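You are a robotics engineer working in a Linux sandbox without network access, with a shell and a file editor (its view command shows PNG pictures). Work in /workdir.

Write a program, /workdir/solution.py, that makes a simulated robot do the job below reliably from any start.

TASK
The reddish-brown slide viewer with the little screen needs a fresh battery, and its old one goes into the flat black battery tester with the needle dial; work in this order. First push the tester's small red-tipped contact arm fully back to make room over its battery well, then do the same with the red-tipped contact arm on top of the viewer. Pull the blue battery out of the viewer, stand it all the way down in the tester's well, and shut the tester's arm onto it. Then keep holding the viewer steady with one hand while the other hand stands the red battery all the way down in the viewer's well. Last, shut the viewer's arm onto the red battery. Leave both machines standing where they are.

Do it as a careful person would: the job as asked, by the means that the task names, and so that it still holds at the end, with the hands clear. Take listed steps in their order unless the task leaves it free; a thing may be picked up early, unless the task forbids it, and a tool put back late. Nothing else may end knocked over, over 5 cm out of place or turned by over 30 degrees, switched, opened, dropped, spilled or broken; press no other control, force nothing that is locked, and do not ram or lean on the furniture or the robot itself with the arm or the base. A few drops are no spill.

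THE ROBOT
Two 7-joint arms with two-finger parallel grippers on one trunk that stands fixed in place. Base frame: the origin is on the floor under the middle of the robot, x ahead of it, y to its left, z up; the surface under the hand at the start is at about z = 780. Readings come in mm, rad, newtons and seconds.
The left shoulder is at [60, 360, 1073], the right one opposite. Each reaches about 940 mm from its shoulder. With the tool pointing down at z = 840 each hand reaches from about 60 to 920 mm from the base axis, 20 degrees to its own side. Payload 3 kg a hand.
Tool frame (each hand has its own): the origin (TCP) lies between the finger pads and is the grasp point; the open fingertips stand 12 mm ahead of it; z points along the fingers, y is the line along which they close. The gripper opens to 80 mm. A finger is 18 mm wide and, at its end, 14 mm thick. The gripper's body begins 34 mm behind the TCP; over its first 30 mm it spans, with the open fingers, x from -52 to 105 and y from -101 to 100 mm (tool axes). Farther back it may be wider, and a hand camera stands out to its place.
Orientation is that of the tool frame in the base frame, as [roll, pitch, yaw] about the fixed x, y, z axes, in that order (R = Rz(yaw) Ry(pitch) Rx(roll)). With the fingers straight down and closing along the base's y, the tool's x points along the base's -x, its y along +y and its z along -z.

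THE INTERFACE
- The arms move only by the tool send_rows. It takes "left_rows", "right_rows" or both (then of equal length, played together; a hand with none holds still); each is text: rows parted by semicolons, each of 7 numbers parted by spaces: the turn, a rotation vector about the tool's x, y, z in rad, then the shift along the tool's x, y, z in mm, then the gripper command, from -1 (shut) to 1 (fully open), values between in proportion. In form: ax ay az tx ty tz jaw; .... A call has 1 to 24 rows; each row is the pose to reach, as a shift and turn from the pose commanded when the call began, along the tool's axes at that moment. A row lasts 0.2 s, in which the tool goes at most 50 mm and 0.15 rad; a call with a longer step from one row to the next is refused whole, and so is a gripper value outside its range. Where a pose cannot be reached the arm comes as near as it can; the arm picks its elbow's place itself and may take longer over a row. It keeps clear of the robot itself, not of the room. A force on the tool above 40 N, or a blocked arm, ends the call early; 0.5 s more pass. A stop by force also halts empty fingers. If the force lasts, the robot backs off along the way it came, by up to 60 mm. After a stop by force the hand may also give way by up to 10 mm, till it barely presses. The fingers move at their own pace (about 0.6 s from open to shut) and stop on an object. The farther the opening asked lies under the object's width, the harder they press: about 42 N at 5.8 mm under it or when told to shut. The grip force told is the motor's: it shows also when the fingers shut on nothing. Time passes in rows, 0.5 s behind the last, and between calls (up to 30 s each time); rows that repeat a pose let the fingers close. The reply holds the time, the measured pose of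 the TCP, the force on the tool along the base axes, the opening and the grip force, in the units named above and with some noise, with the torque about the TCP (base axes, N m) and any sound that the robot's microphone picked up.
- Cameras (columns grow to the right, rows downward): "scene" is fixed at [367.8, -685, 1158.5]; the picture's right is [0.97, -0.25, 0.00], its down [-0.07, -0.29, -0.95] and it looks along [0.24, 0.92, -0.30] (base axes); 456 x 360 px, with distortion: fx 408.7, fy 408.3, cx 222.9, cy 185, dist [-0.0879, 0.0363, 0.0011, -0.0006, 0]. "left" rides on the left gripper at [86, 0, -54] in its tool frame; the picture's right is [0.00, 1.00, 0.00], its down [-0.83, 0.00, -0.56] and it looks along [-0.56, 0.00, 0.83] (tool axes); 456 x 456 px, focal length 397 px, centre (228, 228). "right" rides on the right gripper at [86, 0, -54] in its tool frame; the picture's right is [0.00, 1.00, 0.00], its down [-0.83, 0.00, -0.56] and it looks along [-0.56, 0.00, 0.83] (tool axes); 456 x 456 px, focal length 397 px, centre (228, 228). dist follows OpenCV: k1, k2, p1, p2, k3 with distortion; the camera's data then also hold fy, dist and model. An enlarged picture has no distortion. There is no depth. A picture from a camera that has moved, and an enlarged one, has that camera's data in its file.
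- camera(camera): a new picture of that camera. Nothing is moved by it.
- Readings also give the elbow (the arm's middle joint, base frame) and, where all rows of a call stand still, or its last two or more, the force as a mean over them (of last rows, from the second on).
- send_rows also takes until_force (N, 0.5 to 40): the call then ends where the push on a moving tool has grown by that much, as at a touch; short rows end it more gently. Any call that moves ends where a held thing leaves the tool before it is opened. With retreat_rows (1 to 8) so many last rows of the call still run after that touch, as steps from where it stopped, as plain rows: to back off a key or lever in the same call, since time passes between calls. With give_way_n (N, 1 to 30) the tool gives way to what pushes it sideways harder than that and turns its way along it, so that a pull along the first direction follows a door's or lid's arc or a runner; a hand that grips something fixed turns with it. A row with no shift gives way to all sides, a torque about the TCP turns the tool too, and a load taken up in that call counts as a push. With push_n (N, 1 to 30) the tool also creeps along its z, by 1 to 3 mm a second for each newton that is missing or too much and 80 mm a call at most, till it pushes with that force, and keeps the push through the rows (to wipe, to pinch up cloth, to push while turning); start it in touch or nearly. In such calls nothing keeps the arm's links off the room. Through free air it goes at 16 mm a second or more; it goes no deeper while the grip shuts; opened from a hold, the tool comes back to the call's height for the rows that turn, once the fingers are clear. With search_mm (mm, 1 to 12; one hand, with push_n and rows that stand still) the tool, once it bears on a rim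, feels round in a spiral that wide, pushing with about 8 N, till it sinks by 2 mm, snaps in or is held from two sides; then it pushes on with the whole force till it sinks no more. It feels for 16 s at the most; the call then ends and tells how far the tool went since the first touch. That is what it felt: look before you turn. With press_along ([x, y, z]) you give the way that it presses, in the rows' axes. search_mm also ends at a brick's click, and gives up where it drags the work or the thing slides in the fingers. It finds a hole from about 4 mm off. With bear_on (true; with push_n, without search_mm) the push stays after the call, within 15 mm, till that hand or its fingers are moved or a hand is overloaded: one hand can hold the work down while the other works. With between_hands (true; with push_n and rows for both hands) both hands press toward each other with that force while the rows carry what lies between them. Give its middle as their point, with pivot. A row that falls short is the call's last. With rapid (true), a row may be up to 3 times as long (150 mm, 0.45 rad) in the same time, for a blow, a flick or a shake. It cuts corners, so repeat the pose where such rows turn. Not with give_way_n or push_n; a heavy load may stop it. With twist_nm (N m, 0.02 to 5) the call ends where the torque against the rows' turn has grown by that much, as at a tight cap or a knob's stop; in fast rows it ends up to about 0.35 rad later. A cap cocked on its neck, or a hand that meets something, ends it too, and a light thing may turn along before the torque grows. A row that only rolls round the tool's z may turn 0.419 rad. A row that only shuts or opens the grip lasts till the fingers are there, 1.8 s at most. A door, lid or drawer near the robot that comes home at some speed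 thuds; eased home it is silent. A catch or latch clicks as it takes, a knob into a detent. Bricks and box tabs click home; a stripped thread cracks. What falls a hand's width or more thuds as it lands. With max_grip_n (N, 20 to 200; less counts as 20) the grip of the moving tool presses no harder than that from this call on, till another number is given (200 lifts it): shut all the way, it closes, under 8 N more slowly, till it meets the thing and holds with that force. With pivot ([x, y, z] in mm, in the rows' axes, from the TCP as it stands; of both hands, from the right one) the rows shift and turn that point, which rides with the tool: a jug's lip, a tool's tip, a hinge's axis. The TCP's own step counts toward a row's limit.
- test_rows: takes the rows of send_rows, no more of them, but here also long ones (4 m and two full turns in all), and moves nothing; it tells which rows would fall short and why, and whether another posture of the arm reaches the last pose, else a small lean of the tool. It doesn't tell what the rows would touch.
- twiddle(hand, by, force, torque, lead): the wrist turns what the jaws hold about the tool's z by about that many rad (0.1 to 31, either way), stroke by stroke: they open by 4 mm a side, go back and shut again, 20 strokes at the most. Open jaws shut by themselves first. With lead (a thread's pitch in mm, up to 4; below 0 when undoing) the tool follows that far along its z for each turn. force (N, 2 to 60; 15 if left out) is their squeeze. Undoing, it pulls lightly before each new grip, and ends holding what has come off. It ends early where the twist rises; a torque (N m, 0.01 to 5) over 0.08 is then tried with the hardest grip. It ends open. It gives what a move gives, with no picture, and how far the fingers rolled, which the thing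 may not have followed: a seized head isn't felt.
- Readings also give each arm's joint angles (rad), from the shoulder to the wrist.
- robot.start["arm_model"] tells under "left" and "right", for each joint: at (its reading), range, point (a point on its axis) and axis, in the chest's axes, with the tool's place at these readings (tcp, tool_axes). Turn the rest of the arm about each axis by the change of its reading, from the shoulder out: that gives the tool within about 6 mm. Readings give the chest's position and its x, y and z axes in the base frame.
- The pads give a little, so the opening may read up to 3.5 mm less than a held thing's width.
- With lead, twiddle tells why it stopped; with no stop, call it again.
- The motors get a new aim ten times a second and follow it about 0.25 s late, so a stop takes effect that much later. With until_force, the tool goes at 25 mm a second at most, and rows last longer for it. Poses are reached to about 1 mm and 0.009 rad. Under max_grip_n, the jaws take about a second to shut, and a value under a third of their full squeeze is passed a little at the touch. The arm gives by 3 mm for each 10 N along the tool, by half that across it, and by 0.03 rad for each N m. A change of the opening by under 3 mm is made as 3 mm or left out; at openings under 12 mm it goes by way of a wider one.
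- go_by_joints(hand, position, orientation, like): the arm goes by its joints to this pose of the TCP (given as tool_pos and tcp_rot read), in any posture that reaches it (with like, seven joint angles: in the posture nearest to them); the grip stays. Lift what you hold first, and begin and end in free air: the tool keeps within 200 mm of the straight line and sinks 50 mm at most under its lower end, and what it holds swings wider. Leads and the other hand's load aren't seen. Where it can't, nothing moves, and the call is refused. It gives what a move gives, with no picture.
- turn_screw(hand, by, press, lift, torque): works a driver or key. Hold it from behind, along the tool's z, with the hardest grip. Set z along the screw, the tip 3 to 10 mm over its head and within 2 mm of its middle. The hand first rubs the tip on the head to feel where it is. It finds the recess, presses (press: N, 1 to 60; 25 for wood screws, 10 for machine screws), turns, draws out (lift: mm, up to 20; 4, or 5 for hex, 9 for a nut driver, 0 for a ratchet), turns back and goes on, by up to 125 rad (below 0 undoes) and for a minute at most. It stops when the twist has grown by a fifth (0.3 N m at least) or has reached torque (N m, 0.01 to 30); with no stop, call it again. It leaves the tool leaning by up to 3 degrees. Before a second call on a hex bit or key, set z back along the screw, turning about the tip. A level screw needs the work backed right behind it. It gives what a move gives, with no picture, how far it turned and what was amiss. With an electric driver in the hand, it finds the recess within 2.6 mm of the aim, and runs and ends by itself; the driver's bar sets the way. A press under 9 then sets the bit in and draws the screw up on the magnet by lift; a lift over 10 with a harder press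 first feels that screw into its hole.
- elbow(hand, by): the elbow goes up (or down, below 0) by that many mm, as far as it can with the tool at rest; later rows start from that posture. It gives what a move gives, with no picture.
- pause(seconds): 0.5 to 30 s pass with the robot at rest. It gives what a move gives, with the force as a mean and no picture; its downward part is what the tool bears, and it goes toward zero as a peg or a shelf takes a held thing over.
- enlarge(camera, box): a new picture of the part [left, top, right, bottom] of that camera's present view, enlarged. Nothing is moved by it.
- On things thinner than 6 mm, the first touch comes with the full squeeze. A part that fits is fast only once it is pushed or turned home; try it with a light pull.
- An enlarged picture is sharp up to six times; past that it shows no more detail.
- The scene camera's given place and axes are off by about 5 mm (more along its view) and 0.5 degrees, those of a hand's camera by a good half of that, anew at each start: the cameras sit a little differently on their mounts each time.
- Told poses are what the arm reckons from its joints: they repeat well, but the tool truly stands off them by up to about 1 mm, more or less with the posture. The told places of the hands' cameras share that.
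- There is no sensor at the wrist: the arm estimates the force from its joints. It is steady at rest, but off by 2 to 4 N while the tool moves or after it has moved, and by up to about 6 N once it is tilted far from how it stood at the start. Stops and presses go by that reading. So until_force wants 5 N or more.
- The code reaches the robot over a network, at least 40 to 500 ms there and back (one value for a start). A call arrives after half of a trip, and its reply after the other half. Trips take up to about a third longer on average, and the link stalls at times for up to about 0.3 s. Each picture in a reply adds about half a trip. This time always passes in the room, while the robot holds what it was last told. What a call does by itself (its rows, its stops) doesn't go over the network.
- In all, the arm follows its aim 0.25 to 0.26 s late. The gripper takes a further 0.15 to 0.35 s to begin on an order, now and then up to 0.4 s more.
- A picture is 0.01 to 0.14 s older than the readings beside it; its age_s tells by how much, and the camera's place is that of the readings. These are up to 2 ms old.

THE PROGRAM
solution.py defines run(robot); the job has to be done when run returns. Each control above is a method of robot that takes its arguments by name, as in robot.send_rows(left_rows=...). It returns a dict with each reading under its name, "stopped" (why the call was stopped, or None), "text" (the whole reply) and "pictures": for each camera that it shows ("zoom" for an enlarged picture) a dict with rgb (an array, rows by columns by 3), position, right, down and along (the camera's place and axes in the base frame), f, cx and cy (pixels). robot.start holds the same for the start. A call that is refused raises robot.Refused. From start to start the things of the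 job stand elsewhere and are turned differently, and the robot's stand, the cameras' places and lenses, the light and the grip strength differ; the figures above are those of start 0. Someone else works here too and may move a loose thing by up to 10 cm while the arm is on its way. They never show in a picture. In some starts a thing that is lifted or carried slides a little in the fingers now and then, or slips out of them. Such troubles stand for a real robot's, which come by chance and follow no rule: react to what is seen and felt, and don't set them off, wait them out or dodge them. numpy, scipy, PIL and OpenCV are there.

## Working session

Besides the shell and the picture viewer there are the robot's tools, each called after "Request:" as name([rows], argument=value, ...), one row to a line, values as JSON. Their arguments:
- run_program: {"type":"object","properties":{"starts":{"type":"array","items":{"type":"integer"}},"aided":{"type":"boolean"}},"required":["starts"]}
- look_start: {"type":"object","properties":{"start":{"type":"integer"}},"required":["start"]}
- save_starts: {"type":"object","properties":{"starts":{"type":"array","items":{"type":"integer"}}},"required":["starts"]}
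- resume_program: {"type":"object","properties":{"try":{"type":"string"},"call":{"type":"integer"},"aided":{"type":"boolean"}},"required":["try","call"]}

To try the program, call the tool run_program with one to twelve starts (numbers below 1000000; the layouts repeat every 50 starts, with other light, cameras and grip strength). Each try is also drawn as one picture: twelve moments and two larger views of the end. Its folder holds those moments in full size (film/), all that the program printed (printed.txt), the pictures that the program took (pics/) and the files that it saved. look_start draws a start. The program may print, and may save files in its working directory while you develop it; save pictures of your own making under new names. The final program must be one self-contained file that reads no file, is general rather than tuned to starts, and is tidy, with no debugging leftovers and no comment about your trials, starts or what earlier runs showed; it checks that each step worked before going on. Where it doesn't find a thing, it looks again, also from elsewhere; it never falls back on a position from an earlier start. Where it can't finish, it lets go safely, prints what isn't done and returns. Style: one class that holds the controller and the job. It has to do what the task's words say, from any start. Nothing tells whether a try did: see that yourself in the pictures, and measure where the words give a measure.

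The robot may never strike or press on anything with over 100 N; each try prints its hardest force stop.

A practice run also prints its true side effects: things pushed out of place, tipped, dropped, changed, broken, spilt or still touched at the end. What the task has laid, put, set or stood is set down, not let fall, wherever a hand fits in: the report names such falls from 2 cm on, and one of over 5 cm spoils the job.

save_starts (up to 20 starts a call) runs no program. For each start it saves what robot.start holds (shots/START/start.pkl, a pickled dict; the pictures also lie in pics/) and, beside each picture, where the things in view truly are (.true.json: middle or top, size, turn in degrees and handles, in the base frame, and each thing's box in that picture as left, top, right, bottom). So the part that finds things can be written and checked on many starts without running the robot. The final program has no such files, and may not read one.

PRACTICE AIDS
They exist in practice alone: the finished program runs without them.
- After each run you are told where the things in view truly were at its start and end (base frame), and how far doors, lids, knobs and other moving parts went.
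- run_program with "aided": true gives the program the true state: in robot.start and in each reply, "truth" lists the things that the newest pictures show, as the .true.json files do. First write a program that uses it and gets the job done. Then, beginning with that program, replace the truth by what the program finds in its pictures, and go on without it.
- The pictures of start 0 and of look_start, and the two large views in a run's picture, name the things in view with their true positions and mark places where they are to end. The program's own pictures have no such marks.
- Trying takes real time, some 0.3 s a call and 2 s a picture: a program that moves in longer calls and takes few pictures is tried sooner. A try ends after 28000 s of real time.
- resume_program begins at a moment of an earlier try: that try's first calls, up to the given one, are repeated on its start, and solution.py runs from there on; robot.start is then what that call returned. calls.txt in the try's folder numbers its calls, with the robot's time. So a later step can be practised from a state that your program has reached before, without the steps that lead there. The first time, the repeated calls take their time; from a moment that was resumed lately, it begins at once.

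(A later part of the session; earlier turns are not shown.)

```bash
cd /workdir && ls -la . src dev runs && wc -l src/*.py dev/aid.py && cat src/00_head.py src/10_kin.py
```

```text
.:
total 88
drwxr-xr-x  9 agent agent  4096 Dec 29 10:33 .
drwxr-xr-x 22 root  root   4096 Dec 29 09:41 ..
drwxr-xr-x  2 agent agent  4096 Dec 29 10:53 __pycache__
drwxr-xr-x  2 agent agent  4096 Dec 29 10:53 dev
-rw-r--r--  1 agent agent   733 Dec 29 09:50 lay.py
-rwxr-xr-x  1 agent agent    92 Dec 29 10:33 mk.sh
-rw-r--r--  1 agent agent   455 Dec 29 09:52 mont.py
drwxr-xr-x  2 agent agent  4096 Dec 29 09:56 pics
drwxr-xr-x 18 agent agent  4096 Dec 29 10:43 runs
drwxr-xr-x 42 agent agent  4096 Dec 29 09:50 shots
-rw-r--r--  1 agent agent 39004 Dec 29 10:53 solution.py
drwxr-xr-x  2 agent agent  4096 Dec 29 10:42 src
drwxr-xr-x  3 agent agent  4096 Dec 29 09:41 start0

dev:
total 76
drwxr-xr-x 2 agent agent 4096 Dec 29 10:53 .
drwxr-xr-x 9 agent agent 4096 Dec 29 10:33 ..
-rw-r--r-- 1 agent agent 3248 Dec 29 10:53 aid.py
-rw-r--r-- 1 agent agent 1358 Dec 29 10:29 dbg1.py
-rw-r--r-- 1 agent agent 1676 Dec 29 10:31 evalplan.py
-rw-r--r-- 1 agent agent 1005 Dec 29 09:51 ex1.py
-rw-r--r-- 1 agent agent 1529 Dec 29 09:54 ex2.py
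-rw-r--r-- 1 agent agent 1433 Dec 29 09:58 ex3.py
-rw-r--r-- 1 agent agent 1934 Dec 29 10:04 ex4.py
-rw-r--r-- 1 agent agent 2542 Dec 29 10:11 ex5.py
-rw-r--r-- 1 agent agent 2387 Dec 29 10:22 ex6.py
-rw-r--r-- 1 agent agent 1026 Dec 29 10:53 fake.py
-rw-r--r-- 1 agent agent 2001 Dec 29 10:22 ik0.py
-rw-r--r-- 1 agent agent  945 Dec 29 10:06 kin.py
-rw-r--r-- 1 agent agent  525 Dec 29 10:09 layouts.py
-rw-r--r-- 1 agent agent 2491 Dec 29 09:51 lib.py
-rw-r--r-- 1 agent agent 1049 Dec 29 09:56 meas.py
-rw-r--r-- 1 agent agent 5673 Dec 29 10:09 plan0.py

runs:
total 72
drwxr-xr-x 18 agent agent 4096 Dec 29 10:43 .
drwxr-xr-x  9 agent agent 4096 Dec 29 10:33 ..
drwxr-xr-x  4 agent agent 4096 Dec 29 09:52 003_start0
drwxr-xr-x  4 agent agent 4096 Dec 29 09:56 004_start16
drwxr-xr-x  4 agent agent 4096 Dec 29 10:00 005_start6
drwxr-xr-x  4 agent agent 4096 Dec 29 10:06 006_start15
drwxr-xr-x  4 agent agent 4096 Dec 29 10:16 007_start0
drwxr-xr-x  4 agent agent 4096 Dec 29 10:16 007_start20
drwxr-xr-x  4 agent agent 4096 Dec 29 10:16 007_start23
drwxr-xr-x  4 agent agent 4096 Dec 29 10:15 007_start25
drwxr-xr-x  4 agent agent 4096 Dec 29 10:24 008_start20
drwxr-xr-x  4 agent agent 4096 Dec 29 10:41 009_start20
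drwxr-xr-x  4 agent agent 4096 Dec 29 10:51 010_start0
drwxr-xr-x  4 agent agent 4096 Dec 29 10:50 010_start1
drwxr-xr-x  4 agent agent 4096 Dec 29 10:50 010_start2
drwxr-xr-x  4 agent agent 4096 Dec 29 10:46 010_start22
drwxr-xr-x  4 agent agent 4096 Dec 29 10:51 010_start24
drwxr-xr-x  4 agent agent 4096 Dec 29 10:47 010_start39

src:
total 56
drwxr-xr-x 2 agent agent 4096 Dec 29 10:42 .
drwxr-xr-x 9 agent agent 4096 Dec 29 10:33 ..
-rw-r--r-- 1 agent agent 3137 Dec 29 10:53 00_head.py
-rw-r--r-- 1 agent agent 8391 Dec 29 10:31 10_kin.py
-rw-r--r-- 1 agent agent 7971 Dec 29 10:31 20_plan.py
-rw-r--r-- 1 agent agent 7970 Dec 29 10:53 30_move.py
-rw-r--r-- 1 agent agent 1721 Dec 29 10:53 50_look.py
-rw-r--r-- 1 agent agent 6520 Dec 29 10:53 60_job.py
-rw-r--r-- 1 agent agent   46 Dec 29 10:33 90_run.py
   76 src/00_head.py
  138 src/10_kin.py
  124 src/20_plan.py
  152 src/30_move.py
   30 src/50_look.py
  117 src/60_job.py
    2 src/90_run.py
   57 dev/aid.py
  696 total
"""Move a slide viewer's old battery into a battery tester and give the viewer a fresh one.

Lengths are in mm, angles in rad. Each machine has a frame of its own: the origin is on the table
under the middle of its well, X runs along the hinge of its contact arm, away from its body, and Y
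points to the post that carries the arm.
"""
import cv2
import numpy as np
from scipy.spatial.transform import Rotation

UP = np.array([0.0, 0.0, 1.0])
HANDS = ("left", "right")
OTHER = {"left": "right", "right": "left"}
SIDE = {"left": 1, "right": -1}
TABLE = 780.0

BODY = {"tester": ((-105, -45, 0), (25, 35, 40)), "viewer": ((-105, -60, 0), (23, 25, 75))}
CONTROL = {"tester": ((-83, -39, 40), (-41, -11, 52)), "viewer": ((-20, -88, 16), (20, -60, 56))}
TOP = {"tester": 40.0, "viewer": 75.0}
FLOOR = {"tester": 15.0, "viewer": 45.0}
CELL_RADIUS, CELL_LENGTH = 13.0, 50.0
GRIP_HEIGHT = 45.5
POST_Y = 20.4
TIP_NEAR, TIP_FAR = 28.0, 41.5
ARM_SHUT, ARM_OPEN = np.radians(1.8), np.radians(100)
FINGER_END = np.array([(x, y, 12.0) for x in (-9, 9) for y in (-14, 14)])
ARM_SURFACE = np.array([(x, y, 5) for x in range(-8, 9) for y in np.linspace(TIP_NEAR, TIP_FAR, 14)]
                       + [(x, y, 2) for x in (-5, 0, 5) for y in range(8, 28, 3)])
CELL_GAP = 38.0
CAMERA_PLACE, CAMERA_TILT = np.array([86.0, 0.0, -54.0]), 0.598
HOLD_FORCE = 18.0
GRIPS = np.array([(lean, spin) for lean in (0.03, 0.15, 0.3, 0.45, 0.6) for spin in (np.pi, 0)])


def about_z(angle):
    return Rotation.from_euler("z", angle).as_matrix()


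def attitude(heading, lean, spin):
    """Tool axes, fingers down, wrist leaning toward heading; spin 0 puts the camera on that side."""
    angles = np.stack(np.broadcast_arrays(heading, np.pi + lean, np.pi + spin), -1)
    return Rotation.from_euler("ZYZ", angles.reshape(-1, 3)).as_matrix().reshape(angles.shape[:-1] + (3, 3))


def combinations(*values):
    """Every combination of the given values, one a row."""
    return np.stack(np.meshgrid(*values, indexing="ij"), -1).reshape(-1, len(values))


def grip_offset(turns):
    """From the TCP to the foot of a standing battery held by its head; a leaning hand stands back a little."""
    forward = turns[..., 2] * [1, 1, 0]
    return 8 * forward - GRIP_HEIGHT * UP


def hinge(name):
    return np.array([0.0, POST_Y, FLOOR[name] + CELL_LENGTH])


def arm_axes(angle):
    """Rows: along the hinge, along the contact arm, and the way it opens (machine frame)."""
    return np.array([[1, 0, 0], [0, -np.cos(angle), np.sin(angle)], [0, np.sin(angle), np.cos(angle)]])


def ball_gaps(centres, radii, others, other_radii):
    """Least gap between each set of balls in centres (..., n, 3) and all the other balls."""
    middle = others.reshape(-1, 3).mean(0)
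    a, b = (centres - middle).astype("f4"), (others.reshape(-1, 3) - middle).astype("f4")
    squares = a.reshape(-1, 3) @ (-2 * b.T)
    squares += (b * b).sum(1)
    squares += (a * a).sum(-1).reshape(-1, 1)
    spans = np.sqrt(np.maximum(squares, 0, out=squares), out=squares)
    spans -= np.resize(other_radii, len(b)).astype("f4")
    return (spans.min(1).reshape(a.shape[:-1]) - radii).min(-1)


class BatterySwap:
    def __init__(self, robot):
        self.robot = robot
        self.state = robot.start
        self.random = np.random.default_rng(1)
        self.chain = {hand: self.read_chain(hand) for hand in HANDS}
        self.aim = {hand: self.tool(hand) for hand in HANDS}
        self.jaw = {hand: 1.0 for hand in HANDS}
        self.rest = {hand: self.reach(hand, np.array([[380, 470 * SIDE[hand], 1080]]),
                                      attitude([np.pi], 0, 0))[0][0] for hand in HANDS}
        self.table = TABLE
        self.machine = {}
        self.angle = {"tester": 0.0, "viewer": ARM_SHUT}
        self.loaded = {"tester": False, "viewer": True}
        self.loose = {}
        self.carried = {hand: None for hand in HANDS}
        self.holding = None

    # ---------------------------------------------------------------- kinematics

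    def read_chain(self, hand):
        model = self.state["arm_model"][hand]
        axes, origin = np.array(self.state["chest axes"]), np.array(self.state["chest position"])
        axis = np.array(model["axis"]) @ axes
        axis /= np.linalg.norm(axis, axis=1, keepdims=True)
        limits = np.array(model["range"]) + [0.16, -0.16]
        limits[3, 0] = 0.62
        return dict(at=np.array(model["at"]), low=limits[:, 0], high=limits[:, 1], axis=axis,
                    cross=np.cross(np.eye(3), axis[:, None]), point=np.array(model["point"]) @ axes + origin,
                    tcp=np.array(model["tcp"]) @ axes + origin,
                    tool=Rotation.from_matrix((np.array(model["tool_axes"]) @ axes).T).as_matrix())

    def forward(self, hand, joints):
        """Points and axes of the joints, the TCP and the tool axes for postures (n, 7)."""
        chain = self.chain[hand]
        turn, shift, points, axes = np.eye(3)[None], np.zeros((len(joints), 3)), [], []
        for j, cross in enumerate(chain["cross"]):
            points.append(turn @ chain["point"][j] + shift)
            angle = (joints[:, j] - chain["at"][j])[:, None, None]
            turn = turn @ (np.eye(3) + np.sin(angle) * cross + (1 - np.cos(angle)) * (cross @ cross))
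            axes.append(turn @ chain["axis"][j])
            shift = points[-1] - turn @ chain["point"][j]
        return np.stack(points, 1), np.stack(axes, 1), turn @ chain["tcp"] + shift, turn @ chain["tool"]

    def reach(self, hand, places, turns, joints=None, variety=0.0):
        """Postures for n tool poses, and which of the poses they attain; variety scatters elbow and wrist."""
        chain = self.chain[hand]
        if joints is None:
            way = places - chain["point"][0]
            joints = np.tile([0, 0.4, 0, 1.7, 0, 1.0, 0], (len(places), 1))
            joints[:, 0] = -SIDE[hand] * np.arctan2(way[:, 1], way[:, 0])
            swivel, roll = variety * self.random.normal(size=(2, len(places)))
            joints += np.outer(swivel, [-0.8, 0, 1, 0, 0, 0, 0]) + np.outer(roll, [0, 0, 0, 0, 2, 0, 0])
            _, axes, _, tool = self.forward(hand, joints)
            rest = tool.transpose(0, 2, 1) @ turns
            roll = np.arctan2(rest[:, 1, 0] - rest[:, 0, 1], rest[:, 0, 0] + rest[:, 1, 1])
            middle = (chain["low"][6] + chain["high"][6]) / 2
            joints[:, 6] = (roll * np.sum(axes[:, 6] * tool[:, :, 2], 1) - middle + np.pi) % (2 * np.pi) + middle - np.pi
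        joints, busy = np.clip(joints, chain["low"], chain["high"]), np.arange(len(places))
        for _ in range(25):
            if not len(busy):
                break
            points, axes, tcp, tool = self.forward(hand, joints[busy])
            twist = Rotation.from_matrix(turns[busy] @ tool.transpose(0, 2, 1)).as_rotvec()
            error = np.hstack([(places[busy] - tcp) / 300, twist])
            motion = np.concatenate([np.cross(axes, tcp[:, None] - points) / 300, axes], 2)
            step = motion @ np.linalg.solve(motion.transpose(0, 2, 1) @ motion + 0.002 * np.eye(6), error[..., None])
            step = step[..., 0] * np.minimum(1, 0.4 / (np.abs(step).max(1) + 1e-9))
            short = np.abs(error).max(1) > 0.002
            busy = busy[short]
            joints[busy] = np.clip(joints[busy] + step[short], chain["low"], chain["high"])
        return joints, ~np.isin(np.arange(len(places)), busy)

    # ---------------------------------------------------------------- clearances

    def balls(self, hand, joints, gap=0.0, load=None):
        """Balls that cover the arm at postures (n, 7); the first eight are the fingers and their load."""
        side = SIDE[hand]
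        parts = [(0, k * (gap / 2 + y), z, r) for k in (-1, 1) for y, z, r in ((7, 3, 11), (12, -14, 12), (16, -27, 12))]
        parts += [(*(load[0] + load[1] * along), 16) if load else (0, 0, 0, 5) for along in (12, 36)]
        parts += [(x, y, -42, 9) for x in (-11, 11) for y in np.linspace(-92, 92, 12)]
        parts += [(0, y, z, 24) for y in np.linspace(-80, 80, 7) for z in (-59, -84)]
        parts += [(-40, y, z, 14) for y in (-6, 6) for z in (-55, -74)]
        parts += [(45, 0, -84, 12), (65, 0, -75, 12), (92, 0, -64, 26), (0, side * 64, -130, 31), (0, -side * 76, -114, 26)]
        parts += [(0, 0, z, r) for z, r in ((-125, 47), (-160, 50), (-200, 52), (-245, 52))]
        parts = np.array(parts, float)
        points, axes, tcp, tool = self.forward(hand, joints)
        shoulder, upper, elbow, wrist = points[:, 0], points[:, 2], points[:, 3], points[:, 4]
        along, across = side * axes[:, 4], -side * axes[:, 5]
        links = [(wrist + along * a + across * b, r) for a, b, r in (
            (0, 0, 62), (0, 45, 62), (0, 92, 60), (70, 80, 48), (130, 65, 48), (190, 35, 55), (250, 0, 62),
            (310, 0, 65), (370, 0, 65))]
        links += [(elbow + axes[:, 3] * k, 66) for k in (-50, 50)]
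        links += [(shoulder + (upper - shoulder) * k, 70) for k in (0.3, 0.6, 0.9)]
        centres = np.concatenate([parts[:, :3] @ tool.transpose(0, 2, 1) + tcp[:, None],
                                  np.stack([centre for centre, _ in links], 1)], 1)
        return centres, np.r_[parts[:, 3], [radius for _, radius in links]]

    def present_balls(self, hand, joints=None):
        joints = self.joints(hand)[None] if joints is None else joints
        return self.balls(hand, joints, self.state[hand + "_gripper_width"], self.carried[hand])

    def frame(self, name):
        x, y, yaw = self.machine[name]
        return np.array([x, y, self.table]), about_z(yaw)

    def boxes(self):
        """What stands on the table, as (owner, part, origin, axes, low corner, high corner)."""
        found = []
        for name in self.machine:
            origin, axes = self.frame(name)
            pivot = hinge(name)
            parts = {"body": BODY[name], "control": CONTROL[name], "post": ((-9, 17, 0), (9, 24, pivot[2] + 4))}
            if self.loaded[name]:
                parts["cell"] = ((-13, -13, 0), (13, 13, pivot[2]))
            found += [(name, part, origin, axes, *corners) for part, corners in parts.items()]
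            found.append((name, "arm", origin + axes @ pivot, axes @ arm_axes(self.angle[name]).T,
                          (-8, 0, 0), (8, TIP_FAR, 6)))
        for colour, (foot, axis) in self.loose.items():
            axes = Rotation.align_vectors([axis], [UP])[0].as_matrix()
            found.append((colour, "cell", foot, axes, (-15, -15, 0), (15, 15, CELL_LENGTH + 2)))
        return found

    def room_gaps(self, centres, radii, touched=lambda owner, part: False):
        """Least gap to the room for each set of balls; the fingers may meet the parts that touched names."""
        crowded = np.interp(centres[..., 0] + radii / 2, [770, 785, 850, 860, 920, 960], [0, 55, 55, 85, 85, 260])
        crowded = np.maximum(crowded, np.interp(np.abs(centres[..., 1]), [400, 440], [0, 35]))
        gaps = centres[..., 2] - self.table - crowded
        if touched("table", "top"):
            gaps[..., :8] = np.inf
        gaps = np.minimum(gaps, np.hypot(centres[..., 0], centres[..., 1]) - 130)
        for owner, part, origin, axes, low, high in self.boxes():
            first = 8 if touched(owner, part) else 0
            local = (centres[..., first:, :] - origin) @ axes
            outside = np.linalg.norm(local - np.clip(local, low, high), axis=-1)
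            gaps[..., first:] = np.minimum(gaps[..., first:], outside)
        return (gaps - radii).min(-1)
```

```bash
cd /workdir && cat src/20_plan.py src/30_move.py
```

```text
    # ---------------------------------------------------------------- planning

    def feasible(self, hand, turns, paths, costs, touched, variety, gap=0.0, **notes):
        """The ways (fixed tool axes, a path that starts in free air) that the hand can follow, cheapest first."""
        keep, joints, postures, balls = np.arange(len(turns)), None, [], []
        rooms = np.full(len(turns), np.inf)
        for k in range(paths.shape[1]):
            joints, good = self.reach(hand, paths[keep, k], turns[keep], joints, variety)
            centres, radii = self.balls(hand, joints, gap)
            rooms = np.minimum(rooms, self.room_gaps(centres, radii, touched))
            good &= rooms > 2
            postures, balls = [p[good] for p in postures + [joints]], [b[good] for b in balls + [centres]]
            keep, joints, rooms = keep[good], joints[good], rooms[good]
        chain = self.chain[hand]
        slack = np.min([np.minimum(p - chain["low"], chain["high"] - p).min(1) for p in postures], 0)
        costs = (costs[keep] + 0.5 * np.maximum(12 - rooms, 0) + 25 * np.maximum(0.2 - slack, 0)
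                 + 2 * joints[:, 2] ** 2 + joints[:, 4] ** 2)
        return [dict(hand=hand, turn=turns[keep[i]], path=paths[keep[i]], joints=postures[0][i], cost=costs[i],
                     balls=np.stack([b[i] for b in balls]), radii=radii,
                     **{key: values[keep[i]] for key, values in notes.items()}) for i in np.argsort(costs)]

    def ways_to_hold(self, name, hand, effort):
        """Ways to press the shut fingertips on a free patch of the machine's top."""
        origin, axes = self.frame(name)
        low, high = np.array(BODY[name], float)[:, :2]
        spots = np.clip(self.random.uniform(low, high, (3000 * effort, 2)), low + 11, high - 11)
        slot = (name == "viewer") & (np.abs(spots[:, 1]) < 8)
        spots = spots[~slot & ((spots[:, 0] < -35) | (spots[:, 1] < -35))]
        heading, lean = self.random.uniform((0, 0.15), (2 * np.pi, 1.35), (len(spots), 2)).T
        turns = attitude(heading, lean, self.random.choice([0, np.pi], len(spots)))
        edge = 12 * turns[:, :, 2] - 9 * turns[:, :, 0] * np.sign(turns[:, 2:, 0])
        places = origin + np.c_[spots, np.full(len(spots), TOP[name])] @ axes.T - edge
        costs = 4 * lean ** 2 + 0.06 * np.abs(spots - (low + high) / 2).sum(1)
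        return self.feasible(hand, turns, np.stack([places + 50 * UP, places], 1), costs,
                             lambda owner, part: (owner, part) == (name, "body"), 0.2 * effort ** 0.7,
                             tag=np.c_[spots, heading, lean, np.pi*(turns[:,2,0]>0)])

    def push_place(self, name, turn, angle, anchor, spot, opening):
        """TCP at which the shut fingertips meet the arm, their anchor over spot (all in the machine frame)."""
        axes = arm_axes(angle)
        away = axes[2] * (-1 if opening else 1)
        place = hinge(name) + np.r_[spot, 0] @ axes - anchor
        surface = ARM_SURFACE * [1, 1, 0 if opening else 1] + [0, 0, 0.5]
        starts, way = (hinge(name) + surface @ axes - place) @ turn, away @ turn + 1e-9
        bounds = (np.array([[-9, -14, -12], [9, 14, 12]])[:, None] - starts) / way
        enter, leave = bounds.min(0).max(1), bounds.max(0).min(1)
        return place - away * enter[enter < leave].min()

    def opening_path(self, name, turn):
        """TCP places that bring a fingertip corner under the arm's tip and carry it back to its stop."""
        corners = FINGER_END @ turn.T
        anchor = corners[np.argmax(corners[:, 1] + corners[:, 2])]
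        outward = -turn[:, 2] * [1, 1, 0] / np.hypot(*turn[:2, 2])
        bearing = np.degrees(np.arctan2(outward[0], -outward[1]))
        across = np.sign(bearing) * np.interp(abs(bearing), [0, 20, 45, 70, 90], [14, 9, 6.5, 4.5, 3])
        sweep = []
        for angle in np.linspace(self.angle[name], ARM_OPEN + 0.06, 10):
            deeper = 3 * np.clip(angle / 0.4, 0, 1)
            sweep.append(self.push_place(name, turn, angle, anchor, (across - np.sign(across) * deeper, 36 - deeper), True))
        entry = sweep[0] - 6 * arm_axes(self.angle[name])[2]
        entry[2] = max(entry[2], TOP[name] + 3 - corners[:, 2].min())
        aside = entry + 14 * outward
        return np.array([aside + 65 * UP - 15 * turn[:, 2], aside, entry] + sweep[1:])

    def shutting_path(self, name, turn):
        """TCP places that bring the fingertips behind the arm and carry it down onto the battery."""
        corners = FINGER_END @ turn.T
        weights = np.exp(-(corners[:, 1] + corners[:, 2]) / 4)
        anchor = weights @ corners / weights.sum()
        sweep = [self.push_place(name, turn, angle, anchor, (0, 32 + 3 * np.cos(angle)), False)
                 for angle in np.linspace(self.angle[name], ARM_SHUT, 10)]
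        behind = sweep[0] + 7 * arm_axes(self.angle[name])[2]
        return np.array([behind + 50 * UP, behind + 20 * UP, behind] + sweep[1:])

    def ways_to_swing(self, name, opening, effort):
        """Ways for either hand to push the contact arm open or shut."""
        origin, axes = self.frame(name)
        leans = (0.45, 1.05) if opening else (0.03, 0.7)
        bearing, lean = self.random.uniform((-2.1, leans[0]), (2.1, leans[1]), (100 * effort, 2)).T
        spin = self.random.choice([0, np.pi], len(lean))
        local = attitude(bearing - np.pi / 2, lean, spin)
        make = self.opening_path if opening else self.shutting_path
        paths = origin + np.array([make(name, turn) for turn in local]) @ axes.T
        costs = 4 * (spin == 0) + 8 * np.abs(lean - (0.7 if opening else 0.25))
        return [way for hand in HANDS for way in self.feasible(
            hand, axes @ local, paths[:, [0, 1, 2, 5, 8, 11]], costs,
            lambda owner, part: owner == name and part != "control", 0.15 * effort ** 0.7, tag=np.c_[bearing, lean, spin])]

    def ways_at_well(self, name, hand, grips, effort):
        """Ways to have the fingers round the head of a battery that stands in the well."""
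        origin, axes = self.frame(name)
        grips = np.tile(grips, (1 + 60 * effort // len(grips), 1))
        lean, spin = grips.T
        skew = self.random.uniform(-0.44, 0.44, len(grips))
        turns = axes @ attitude(skew - np.pi / 2, lean, spin)
        paths = (origin + FLOOR[name] * UP - grip_offset(turns))[:, None] + np.outer([85, 40, 0], UP)
        costs = 25 * skew ** 2 + 8 * np.abs(lean - 0.25) + 2 * (spin == 0)
        return self.feasible(hand, turns, paths, costs, lambda owner, part: owner == name and part != "control",
                             0.15 * effort ** 0.7, CELL_GAP, grip=grips, tag=np.c_[skew, lean, spin])

    def pair_up(self, name, ways_for):
        """The best of the ways together with a hold of the other hand that leaves it room, or (None, None)."""
        best, chosen = np.inf, (None, None)
        for effort in (1, 5):
            holds = {}
            for way in sorted(ways_for(effort), key=lambda way: way["cost"]):
                if way["cost"] + 4 >= best:
                    break
                hand = OTHER[way["hand"]]
                if hand not in holds:
                    holds[hand] = self.ways_to_hold(name, hand, effort)
                options = [hold for hold in holds[hand] if hold["cost"] + way["cost"] < best]
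                if not options:
                    continue
                centres, radii = np.stack([hold["balls"][-1] for hold in options]), options[0]["radii"]
                near = np.flatnonzero(ball_gaps(centres[:, ::4], radii[::4], way["balls"][-1], way["radii"]) > 8)
                for i, gap in zip(near, ball_gaps(centres[near], radii, way["balls"], way["radii"])):
                    cost = way["cost"] + options[i]["cost"] + max(28 - gap, 0)
                    if gap > 8 and cost < best:
                        best, chosen = cost, (dict(way, gap=gap), options[i])
            if best < 22:
                break
        return chosen

    # ---------------------------------------------------------------- moving

    def tool(self, hand):
        return (np.array(self.state[hand + "_tool_pos"], float),
                Rotation.from_euler("xyz", self.state[hand + "_tcp_rot"]).as_matrix())

    def joints(self, hand):
        return np.array(self.state[hand + "_joint angles"], float)

    def settle_aim(self, hand, reply, place, turn):
        """Keep track of the commanded pose, from which the next rows count. True if the hand got there."""
        self.state = reply
        reached, axes = self.tool(hand)
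        twist = Rotation.from_matrix(axes.T @ turn).magnitude()
        arrived = not reply["stopped"] and np.linalg.norm(reached - place) < 2.5 and twist < 0.03
        self.aim[hand] = (place, turn) if arrived else (reached, axes)
        return arrived

    def follow(self, hand, places, step=40.0, jaw=None, linger=0, **options):
        """Move through the places in straight lines, at most step mm a row. True if the hand got there."""
        start, turn = self.aim[hand]
        self.jaw[hand] = self.jaw[hand] if jaw is None else jaw
        points = [start]
        for place, most in zip(places, np.resize(step, len(places))):
            count = max(1, int(np.ceil(np.linalg.norm(place - points[-1]) / most)))
            points += list(np.linspace(points[-1], place, count + 1)[1:])
        points = points[1:] + [points[-1]] * linger
        for first in range(0, len(points), 24):
            start, axes = self.aim[hand]
            part = points[first:first + 24]
            twist = Rotation.from_matrix(axes.T @ turn).as_rotvec()
            rows = ";".join(" ".join(f"{value:.4f}" for value in (*twist, *((point - start) @ axes), self.jaw[hand]))
                            for point in part)
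            arrived = self.settle_aim(hand, self.robot.send_rows(**{hand + "_rows": rows}, **options), part[-1], turn)
            if self.state["stopped"]:
                return False
        return arrived

    def shift(self, hand, offset, **options):
        return self.follow(hand, [self.aim[hand][0] + offset], **options)

    def set_jaw(self, hand, gap):
        if self.jaw[hand] != gap / 40 - 1:
            self.follow(hand, [], jaw=gap / 40 - 1, linger=1)

    def gaps(self, hand, postures):
        """For each posture, the gap to the room and the gap to the other arm."""
        centres, radii = self.present_balls(hand, postures)
        return np.stack([self.room_gaps(centres, radii), ball_gaps(centres, radii, *self.present_balls(OTHER[hand]))], 1)

    def route(self, hand, goal):
        """Postures to pass on a free way to the goal posture, or None; two random trees grow till they meet."""
        chain, ends = self.chain[hand], np.array([self.joints(hand), goal])
        end_gaps = self.gaps(hand, ends)
        if end_gaps[1].min() < 1:
            return None

        def free_part(a, b):
            postures = np.linspace(a, b, 3 + int(np.abs(b - a).max() / 0.05))
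            from_ends = np.abs(postures[:, None] - ends).max(2)[..., None]
            wanted = np.minimum(28, (end_gaps - 3 + 25 * from_ends).min(1))
            free = np.r_[True, (self.gaps(hand, postures) > wanted).all(1)[1:], False]
            return postures[free.argmin() - 1], free[:-1].all()

        def grow(tree, target):
            branch = min(tree, key=lambda branch: np.linalg.norm(branch[-1] - target))
            posture, arrived = free_part(branch[-1], target)
            if arrived or np.abs(posture - branch[-1]).max() > 0:
                tree.append(branch + [posture])
            return arrived

        trees = [[ends[0]]], [[ends[1]]]
        met = grow(trees[0], goal)
        for turn in range(500):
            if met:
                break
            near, far = trees[turn % 2], trees[1 - turn % 2]
            tip = near[self.random.integers(len(near))][-1]
            target = tip + self.random.uniform(0, 0.6) * (self.rest[hand] - tip) + self.random.normal(0, 0.15, 7)
            grow(near, np.clip(target, chain["low"], chain["high"]))
            met = grow(far, near[-1][-1])
        if not met:
            return None
        passed, stops = trees[0][-1] + trees[1][-1][::-1], [ends[0]]
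        while len(passed) > 1:
            last = next(i for i in range(len(passed) - 1, 0, -1) if i == 1 or free_part(passed[0], passed[i])[1])
            passed = passed[last:]
            stops.append(passed[0])
        return stops[1:]

    def hop(self, hand, goal, pose=None):
        """Go to the posture on a straight line in joint space, in parts where the tool would stray or sink."""
        start = self.joints(hand)
        _, _, places, turns = self.forward(hand, np.linspace(start, goal, 11))
        stray = np.linalg.norm(places - np.linspace(places[0], places[-1], 11), axis=1).max()
        if stray > 170 or places[:, 2].min() < places[[0, -1], 2].min() - 35:
            return self.hop(hand, (start + goal) / 2) and self.hop(hand, goal, pose)
        place, turn = pose or (places[-1], turns[-1])
        try:
            reply = self.robot.go_by_joints(hand=hand, position=place.tolist(), like=goal.tolist(),
                                            orientation=Rotation.from_matrix(turn).as_euler("xyz").tolist())
        except self.robot.Refused as refusal:
            self.log("refused", hand, refusal)
            return False
        arrived = self.settle_aim(hand, reply, place, turn)
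        self.log("hop", hand, arrived, reply["stopped"], (self.joints(hand) - goal).round(2))
        return arrived

    def go(self, hand, goal, pose=None):
        stops = self.route(hand, goal)
        return stops is not None and all(self.hop(hand, stop) for stop in stops[:-1]) and self.hop(hand, goal, pose)

    def park(self, hand):
        """Take the arm to its own side, the other one first if that one bars the way."""
        if np.abs(self.joints(hand) - self.rest[hand]).max() < 0.2 or self.go(hand, self.rest[hand]):
            return True
        other = OTHER[hand]
        return self.holding != other and self.go(other, self.rest[other]) and self.go(hand, self.rest[hand])

    def take_up(self, way):
        """Bring the hand to the start of a way, sending the other arm aside if it is idle and too near."""
        hand, other, pose = way["hand"], OTHER[way["hand"]], (way["path"][0], way["turn"])
        if self.holding == other:
            return self.go(hand, way["joints"], pose)
        roomy = ball_gaps(way["balls"], way["radii"], *self.present_balls(other)).min() > 30
        return roomy and self.go(hand, way["joints"], pose) or self.park(other) and self.go(hand, way["joints"], pose)

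    def hold(self, name, way):
        """Press one hand's fingertips on the machine's top and leave them bearing on it."""
        hand, spot = way["hand"], way["path"][-1]
        self.set_jaw(hand, 0)
        if not self.take_up(way):
            return False
        self.check(hand, name, "holder")
        self.holding = hand
        if not self.follow(hand, [spot + 5 * UP], step=23):
            return False
        self.follow(hand, [spot - 5 * UP], step=2.5, until_force=7)
        self.log("touch", (self.tool(hand)[0] - spot).round(1), self.state[hand + "_wrist_force"], bool(self.state["stopped"]))
        self.follow(hand, [], linger=4, push_n=HOLD_FORCE, bear_on=True, press_along=(-way["turn"][2]).tolist())
        self.log("hold", (self.tool(hand)[0] - spot).round(1), self.state[hand + "_wrist_force"], self.state["stopped"])
        return abs(self.tool(hand)[0][2] - spot[2]) < 4 and self.still_held()

    def still_held(self):
        return self.holding is not None and self.state[self.holding + "_wrist_force"][2] > 0.4 * HOLD_FORCE

    def let_go(self):
        if self.holding:
            hand, self.holding = self.holding, None
            self.aim[hand] = self.tool(hand)
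            self.follow(hand, self.aim[hand][0] + np.outer([10, 50], UP), step=[10, 40])
```

```bash
cd /workdir && cat src/50_look.py src/60_job.py src/90_run.py dev/aid.py mk.sh dev/meas.py mont.py
```

```text
    # ---------------------------------------------------------------- looking

    def face(self, hand, point, distance, leans, roll=None):
        """Point the fingers at a place from some distance, which also shows it to the hand's camera."""
        heading, lean = self.random.uniform((0, leans[0]), (2 * np.pi, leans[1]), (200, 2)).T
        turns = attitude(heading, lean, np.pi)
        ways = self.feasible(hand, turns, (point - distance * turns[:, :, 2])[:, None], 0 * lean,
                             lambda owner, part: False, 0.1, 80)
        wanted = np.r_[self.joints(hand)[:6], self.joints(hand)[6] if roll is None else roll]
        ways.sort(key=lambda way: way["cost"] + 4 * np.abs(way["joints"] - wanted).max())
        return any(self.take_up(way) for way in ways[:3])

    def overlook(self, hand, x, y):
        """Hold the hand's camera high above a place on the table, looking straight down."""
        turns = attitude(np.pi + np.linspace(-1.5, 1.5, 7), CAMERA_TILT, np.pi)
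        places = np.array([x, y, self.table + 500]) - turns @ CAMERA_PLACE
        ways = self.feasible(hand, turns, places[:, None], np.abs(np.arange(-3, 4)) * 9.0, lambda owner, part: False, 0, 80)
        return any(self.take_up(way) for way in ways[:2])

    def calibrate(self, hand, name):
        origin, axes = self.frame(name)
        point = origin + axes @ [-35, -8, TOP[name]]
        chain = self.chain[hand]
        rolls = (chain["low"][6] + chain["high"][6]) / 2 + np.array([-1.8, 0, 1.8])
        if self.joints(hand)[6] > rolls[1]:
            rolls = rolls[::-1]
        for roll in rolls:
            if self.face(hand, point, 130, (0, 0.15), roll):
                self.check(hand, name, "calib")

    # ---------------------------------------------------------------- the job

    def engage(self, name, ways_for, gap):
        """Hold the machine with one hand and bring the other to the start of one of the ways."""
        self.let_go()
        way, hold = self.pair_up(name, ways_for)
        if way is None:
            return None
        self.log("plan", way["hand"], np.degrees(way["tag"]).round(), round(way["gap"]), hold["tag"][:2].round(), np.degrees(hold["tag"][2:]).round())
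        if not self.hold(name, hold):
            return None
        if not self.carried[way["hand"]]:
            self.set_jaw(way["hand"], gap)
        return way if self.take_up(way) else None

    def swing(self, name, opening):
        """Push the machine's contact arm fully back, or shut it onto the battery."""
        for _ in range(4):
            way = self.engage(name, lambda effort: self.ways_to_swing(name, opening, effort), 0)
            if way is None:
                continue
            hand = way["hand"]
            self.check(hand, name, "before")
            origin, axes = self.frame(name)
            path = origin + (self.opening_path if opening else self.shutting_path)(name, axes.T @ way["turn"]) @ axes.T
            onward = axes @ (arm_axes(ARM_OPEN)[2] if opening else -UP)
            ok = self.follow(hand, path[1:-1], step=[30, 6] + [9] * 8)
            self.log("swept", ok, self.state["stopped"], self.state[hand + "_wrist_force"])
            self.follow(hand, [path[-1] + (0 if opening else 8) * onward], step=2, until_force=8 if opening else 14)
            self.log("end", ((self.tool(hand)[0] - path[-1]) @ axes).round(1), self.state["stopped"], self.state[hand + "_wrist_force"])
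            back = self.aim[hand][0] - 10 * onward
            self.follow(hand, [back, back + (20 if opening else 40) * UP - 25 * way["turn"][:, 2]], step=[10, 30])
            self.check(hand, name, "after")
            if abs(self.angle[name] - (ARM_OPEN if opening else ARM_SHUT)) < 0.07:
                return
        raise RuntimeError(f"the {name}'s contact arm would not {'open' if opening else 'shut'}")

    def grasp(self, hand, foot):
        """Take the standing battery by its head and lift it."""
        turn = self.aim[hand][1]
        place = foot - grip_offset(turn)
        self.follow(hand, [place + 22 * UP, place], step=[35, 8])
        self.set_jaw(hand, 0)
        self.carried[hand] = (grip_offset(turn) @ turn, UP @ turn)
        self.log("grasped", self.state[hand + "_gripper_width"], self.state[hand + "_finger_force"], self.state[hand + "_wrist_force"])
        self.check(hand, None, "grasped")
        self.follow(hand, [place + 35 * UP, place + 85 * UP], step=[9, 25])
        self.log("lift", self.state[hand + "_wrist_force"], self.state["stopped"], self.state[hand + "_gripper_width"])
        self.kept(hand)
        self.check(hand, None, "lifted")

    def insert(self, hand, name):
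        """Stand the carried battery all the way down in the well."""
        self.kept(hand)
        turn = self.aim[hand][1]
        place = self.frame(name)[0] + FLOOR[name] * UP - turn @ self.carried[hand][0]
        depth = TOP[name] - FLOOR[name]
        self.follow(hand, [place + (depth + 5) * UP], step=20)
        self.check(hand, name, "rim")
        self.follow(hand, [place + (depth - 4) * UP, place + 4 * UP, place - 4 * UP], step=[2.3, 5, 2], until_force=7)
        self.log("down", (self.tool(hand)[0] - place).round(1), self.state["stopped"], self.state[hand + "_wrist_force"])
        if self.tool(hand)[0][2] > place[2] + 15:
            self.follow(hand, [], linger=2, push_n=12, search_mm=5, press_along=(-turn[2]).tolist())
            self.log("search", (self.tool(hand)[0] - place).round(1), self.state["stopped"], self.state["text"][-300:])
        self.set_jaw(hand, CELL_GAP)
        self.carried[hand], self.loaded[name] = None, True
        self.follow(hand, [place + 25 * UP, place + 85 * UP], step=[10, 30])
        self.check(hand, name, "placed")

    def move_old_battery(self):
        usable = {hand: np.unique([way["grip"] for way in self.ways_at_well("tester", hand, GRIPS, 2)], axis=0) for hand in HANDS}
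        way = self.engage("viewer", lambda effort: [way for hand in HANDS if len(usable[hand]) for way in
                                                    self.ways_at_well("viewer", hand, usable[hand], effort)], CELL_GAP)
        hand = way["hand"]
        self.check(hand, "viewer", "before")
        self.grasp(hand, self.frame("viewer")[0] + FLOOR["viewer"] * UP)
        self.loaded["viewer"] = False
        self.let_go()
        way = self.ways_at_well("tester", hand, way["grip"][None], 2)[0]
        self.take_up(way)
        self.check(hand, "tester", "before")
        self.insert(hand, "tester")

    def ways_to_pick(self, colour, hand, grips):
        heading, index = combinations(np.radians(np.arange(0, 360, 15)), np.arange(len(grips))).T
        grips = grips[index.astype(int)]
        turns = attitude(heading, *grips.T)
        paths = (self.loose[colour][0] - grip_offset(turns))[:, None] + np.outer([85, 40, 0], UP)
        return self.feasible(hand, turns, paths, np.zeros(len(turns)), lambda owner, part: owner == colour, 0, 60, grip=grips)

    def load_fresh_battery(self):
        self.let_go()
        usable = {hand: np.unique([way["grip"] for way in self.ways_to_pick("red", hand, GRIPS)], axis=0) for hand in HANDS}
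        way, _ = self.pair_up("viewer", lambda effort: [way for hand in HANDS if len(usable[hand]) for way in
                                                        self.ways_at_well("viewer", hand, usable[hand], effort)])
        hand, grip = way["hand"], way["grip"][None]
        pick = min(self.ways_to_pick("red", hand, grip), key=lambda p: p["cost"] + abs(p["joints"][6] - way["joints"][6]))
        self.set_jaw(hand, 60)
        assert self.take_up(pick)
        self.check(hand, "red", "before")
        self.grasp(hand, self.loose.pop("red")[0])
        way = self.engage("viewer", lambda effort: self.ways_at_well("viewer", hand, grip, effort), 0)
        self.check(hand, "viewer", "before")
        self.insert(hand, "viewer")
        self.log("held", self.state[self.holding + "_wrist_force"])

    def work(self):
        self.survey()
        self.swing("tester", True)
        self.swing("viewer", True)
        self.move_old_battery()
        self.swing("tester", False)
        self.load_fresh_battery()
        self.swing("viewer", False)
        self.let_go()


def run(robot):
    BatterySwap(robot).work()
import pickle, time
T0=time.time()
def _log(self,*a): print('%5.1f %3d'%(self.state['time_s'],time.time()-T0),*a) if not(a[0]=='hop' and a[2] and np.abs(a[4]).max()<.15) else None
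BatterySwap.log=_log
def _absorb(self,rep,quiet=False):
    T=rep.get('truth') or []
    T=T['things'] if isinstance(T,dict) else T
    for t in T:
        n=t['name'];name='tester' if 'tester' in n else 'viewer'
        if n.endswith(' well'):
            new=(t['top'][0],t['top'][1],np.radians(t['yaw']))
            if name in self.machine and np.hypot(*(np.array(new[:2])-self.machine[name][:2]))>2.5: self.log('MOVED',name,self.machine[name][:2],new[:2])
            self.machine[name]=new
        if n.endswith('contact arm'): self.angle[name]=np.radians(t['now'])
    B=[t for t in T if t['name']=='battery' and t['centre'][0]<790 and abs(t['centre'][2]-805)<2]
    if B and (not quiet or 'red' in self.loose) and not any(self.carried.values()):
        new=np.array([*B[0]['centre'][:2],780.])
        if 'red' in self.loose and np.linalg.norm(new-self.loose['red'][0])>2: self.log('MOVED red',self.loose['red'][0],new)
        self.loose['red']=(new,UP)
    return T
def _check(self,hand,name,tag):
    rep=self.robot.camera(camera=hand);T=_absorb(self,rep,True)
    self.n=getattr(self,'n',0)+1
    pickle.dump(dict(pic=rep['pictures'][hand],truth=T,state={k:v for k,v in self.state.items() if k not in('pictures','truth','text')},hand=hand,name=name,tag=tag,carried=self.carried[hand]),open('%02d_%s_%s_%s.pkl'%(self.n,hand,name,tag),'wb'))
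    if tag in('after','placed','lifted'): self.log(tag,name,{k:round(float(np.degrees(v)),1) for k,v in self.angle.items()},[(t['centre'],t['tilt']) for t in T if t['name']=='battery' and t['centre'][0]<820])
BatterySwap.check=_check
def _survey(self):
    _absorb(self,self.robot.start)
    self.machine.setdefault('tester',(585,140,-np.pi/2))
    for hand,y in(('right',-190),('left',140)):
        assert self.overlook(hand,590,y);self.check(hand,'all','survey')
    self.calibrate('right','viewer');self.calibrate('left','tester');self.log('calibrated')
BatterySwap.survey=_survey

_settle=BatterySwap.settle_aim
def _s2(self,hand,reply,place,turn):
    ok=_settle(self,hand,reply,place,turn)
    extra=[l for l in reply['text'].split('\n') if not l.startswith(('time_s','left_','right_','left j','right j','chest','stops so','truth','stopped in'))]
    if extra: self.log('TEXT',[e[:150] for e in extra],[k for k in reply if not k.startswith(('left','right','chest','time','text','stopped','pictures','truth'))])
    if reply['stopped'] and 'as much as was asked' not in reply['stopped']: self.log('STOP',reply['stopped'][:100],self.tool(hand)[0])
    return ok
BatterySwap.settle_aim=_s2
def _kept(self,hand):
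    if self.state[hand+'_gripper_width']<20:
        self.robot.pause(seconds=3)
        for h in HANDS: self.carried[h]=None
        self.let_go()
        for hand,y in(('right',-190),('left',140)):
            self.overlook(hand,590,y);self.check(hand,'lost','lifted')
        raise SystemExit
BatterySwap.kept=_kept
_print=print
def run(robot):
    global print
    f=open('log.txt','w');print=lambda *a:_print(*a,file=f,flush=True)
    try: BatterySwap(robot).work()
    except SystemExit: pass
#!/bin/bash
cd /workdir; cat src/*.py "$@" > solution.py; python3 -m py_compile solution.py
import pickle,numpy as np,cv2,sys
def load(f):
    r=pickle.load(open(f,'rb'));return list(r['pictures'].values())[0]
def ray(p,u,v):
    d=p['along']+p['right']*(u-p['cx'])/p['f']+p['down']*(v-p['cy'])/p['f'];return np.array(p['position']),d/np.linalg.norm(d)
def proj(p,X):
    d=np.asarray(X,float)-p['position'];z=d@p['along'];return np.stack([p['cx']+p['f']*(d@p['right'])/z,p['cy']+p['f']*(d@p['down'])/z],-1)
def ortho(p,o,ax,ay,xr,yr,s=8):
    xs=np.arange(xr[0]*s,xr[1]*s)/s;ys=np.arange(yr[0]*s,yr[1]*s)/s
    X=np.array(o)+xs[None,:,None]*np.array(ax)+ys[:,None,None]*np.array(ay)
    uv=proj(p,X).astype('f4')-.5
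    im=cv2.remap(p['rgb'],uv[...,0],uv[...,1],cv2.INTER_CUBIC)
    for x in range(int(np.ceil(xr[0]/10))*10,xr[1],10):
        c=int((x-xr[0])*s);im[::4,c]=(0,255,0);cv2.putText(im,str(x),(c+2,10),0,.35,(255,255,0))
    for y in range(int(np.ceil(yr[0]/10))*10,yr[1],10):
        c=int((y-yr[0])*s);im[c,::4]=(0,255,0);cv2.putText(im,str(y),(2,c-2),0,.35,(255,255,0))
    return im
def wr(f,im): cv2.imwrite(f,im[...,::-1])
import sys
from PIL import Image, ImageDraw
out,cols,*fs=sys.argv[1:];cols=int(cols)
ims=[Image.open(f).convert('RGB') for f in fs]
w=max(i.width for i in ims);h=max(i.height for i in ims)
W=Image.new('RGB',(w*cols,h*((len(ims)+cols-1)//cols)))
for k,(i,f) in enumerate(zip(ims,fs)):
    ImageDraw.Draw(i).text((2,2),'/'.join(f.split('/')[-3:]).replace('/pics','').replace('/film',''),fill=(255,255,0))
    W.paste(i,(w*(k%cols),h*(k//cols)))
W.save(out)
```

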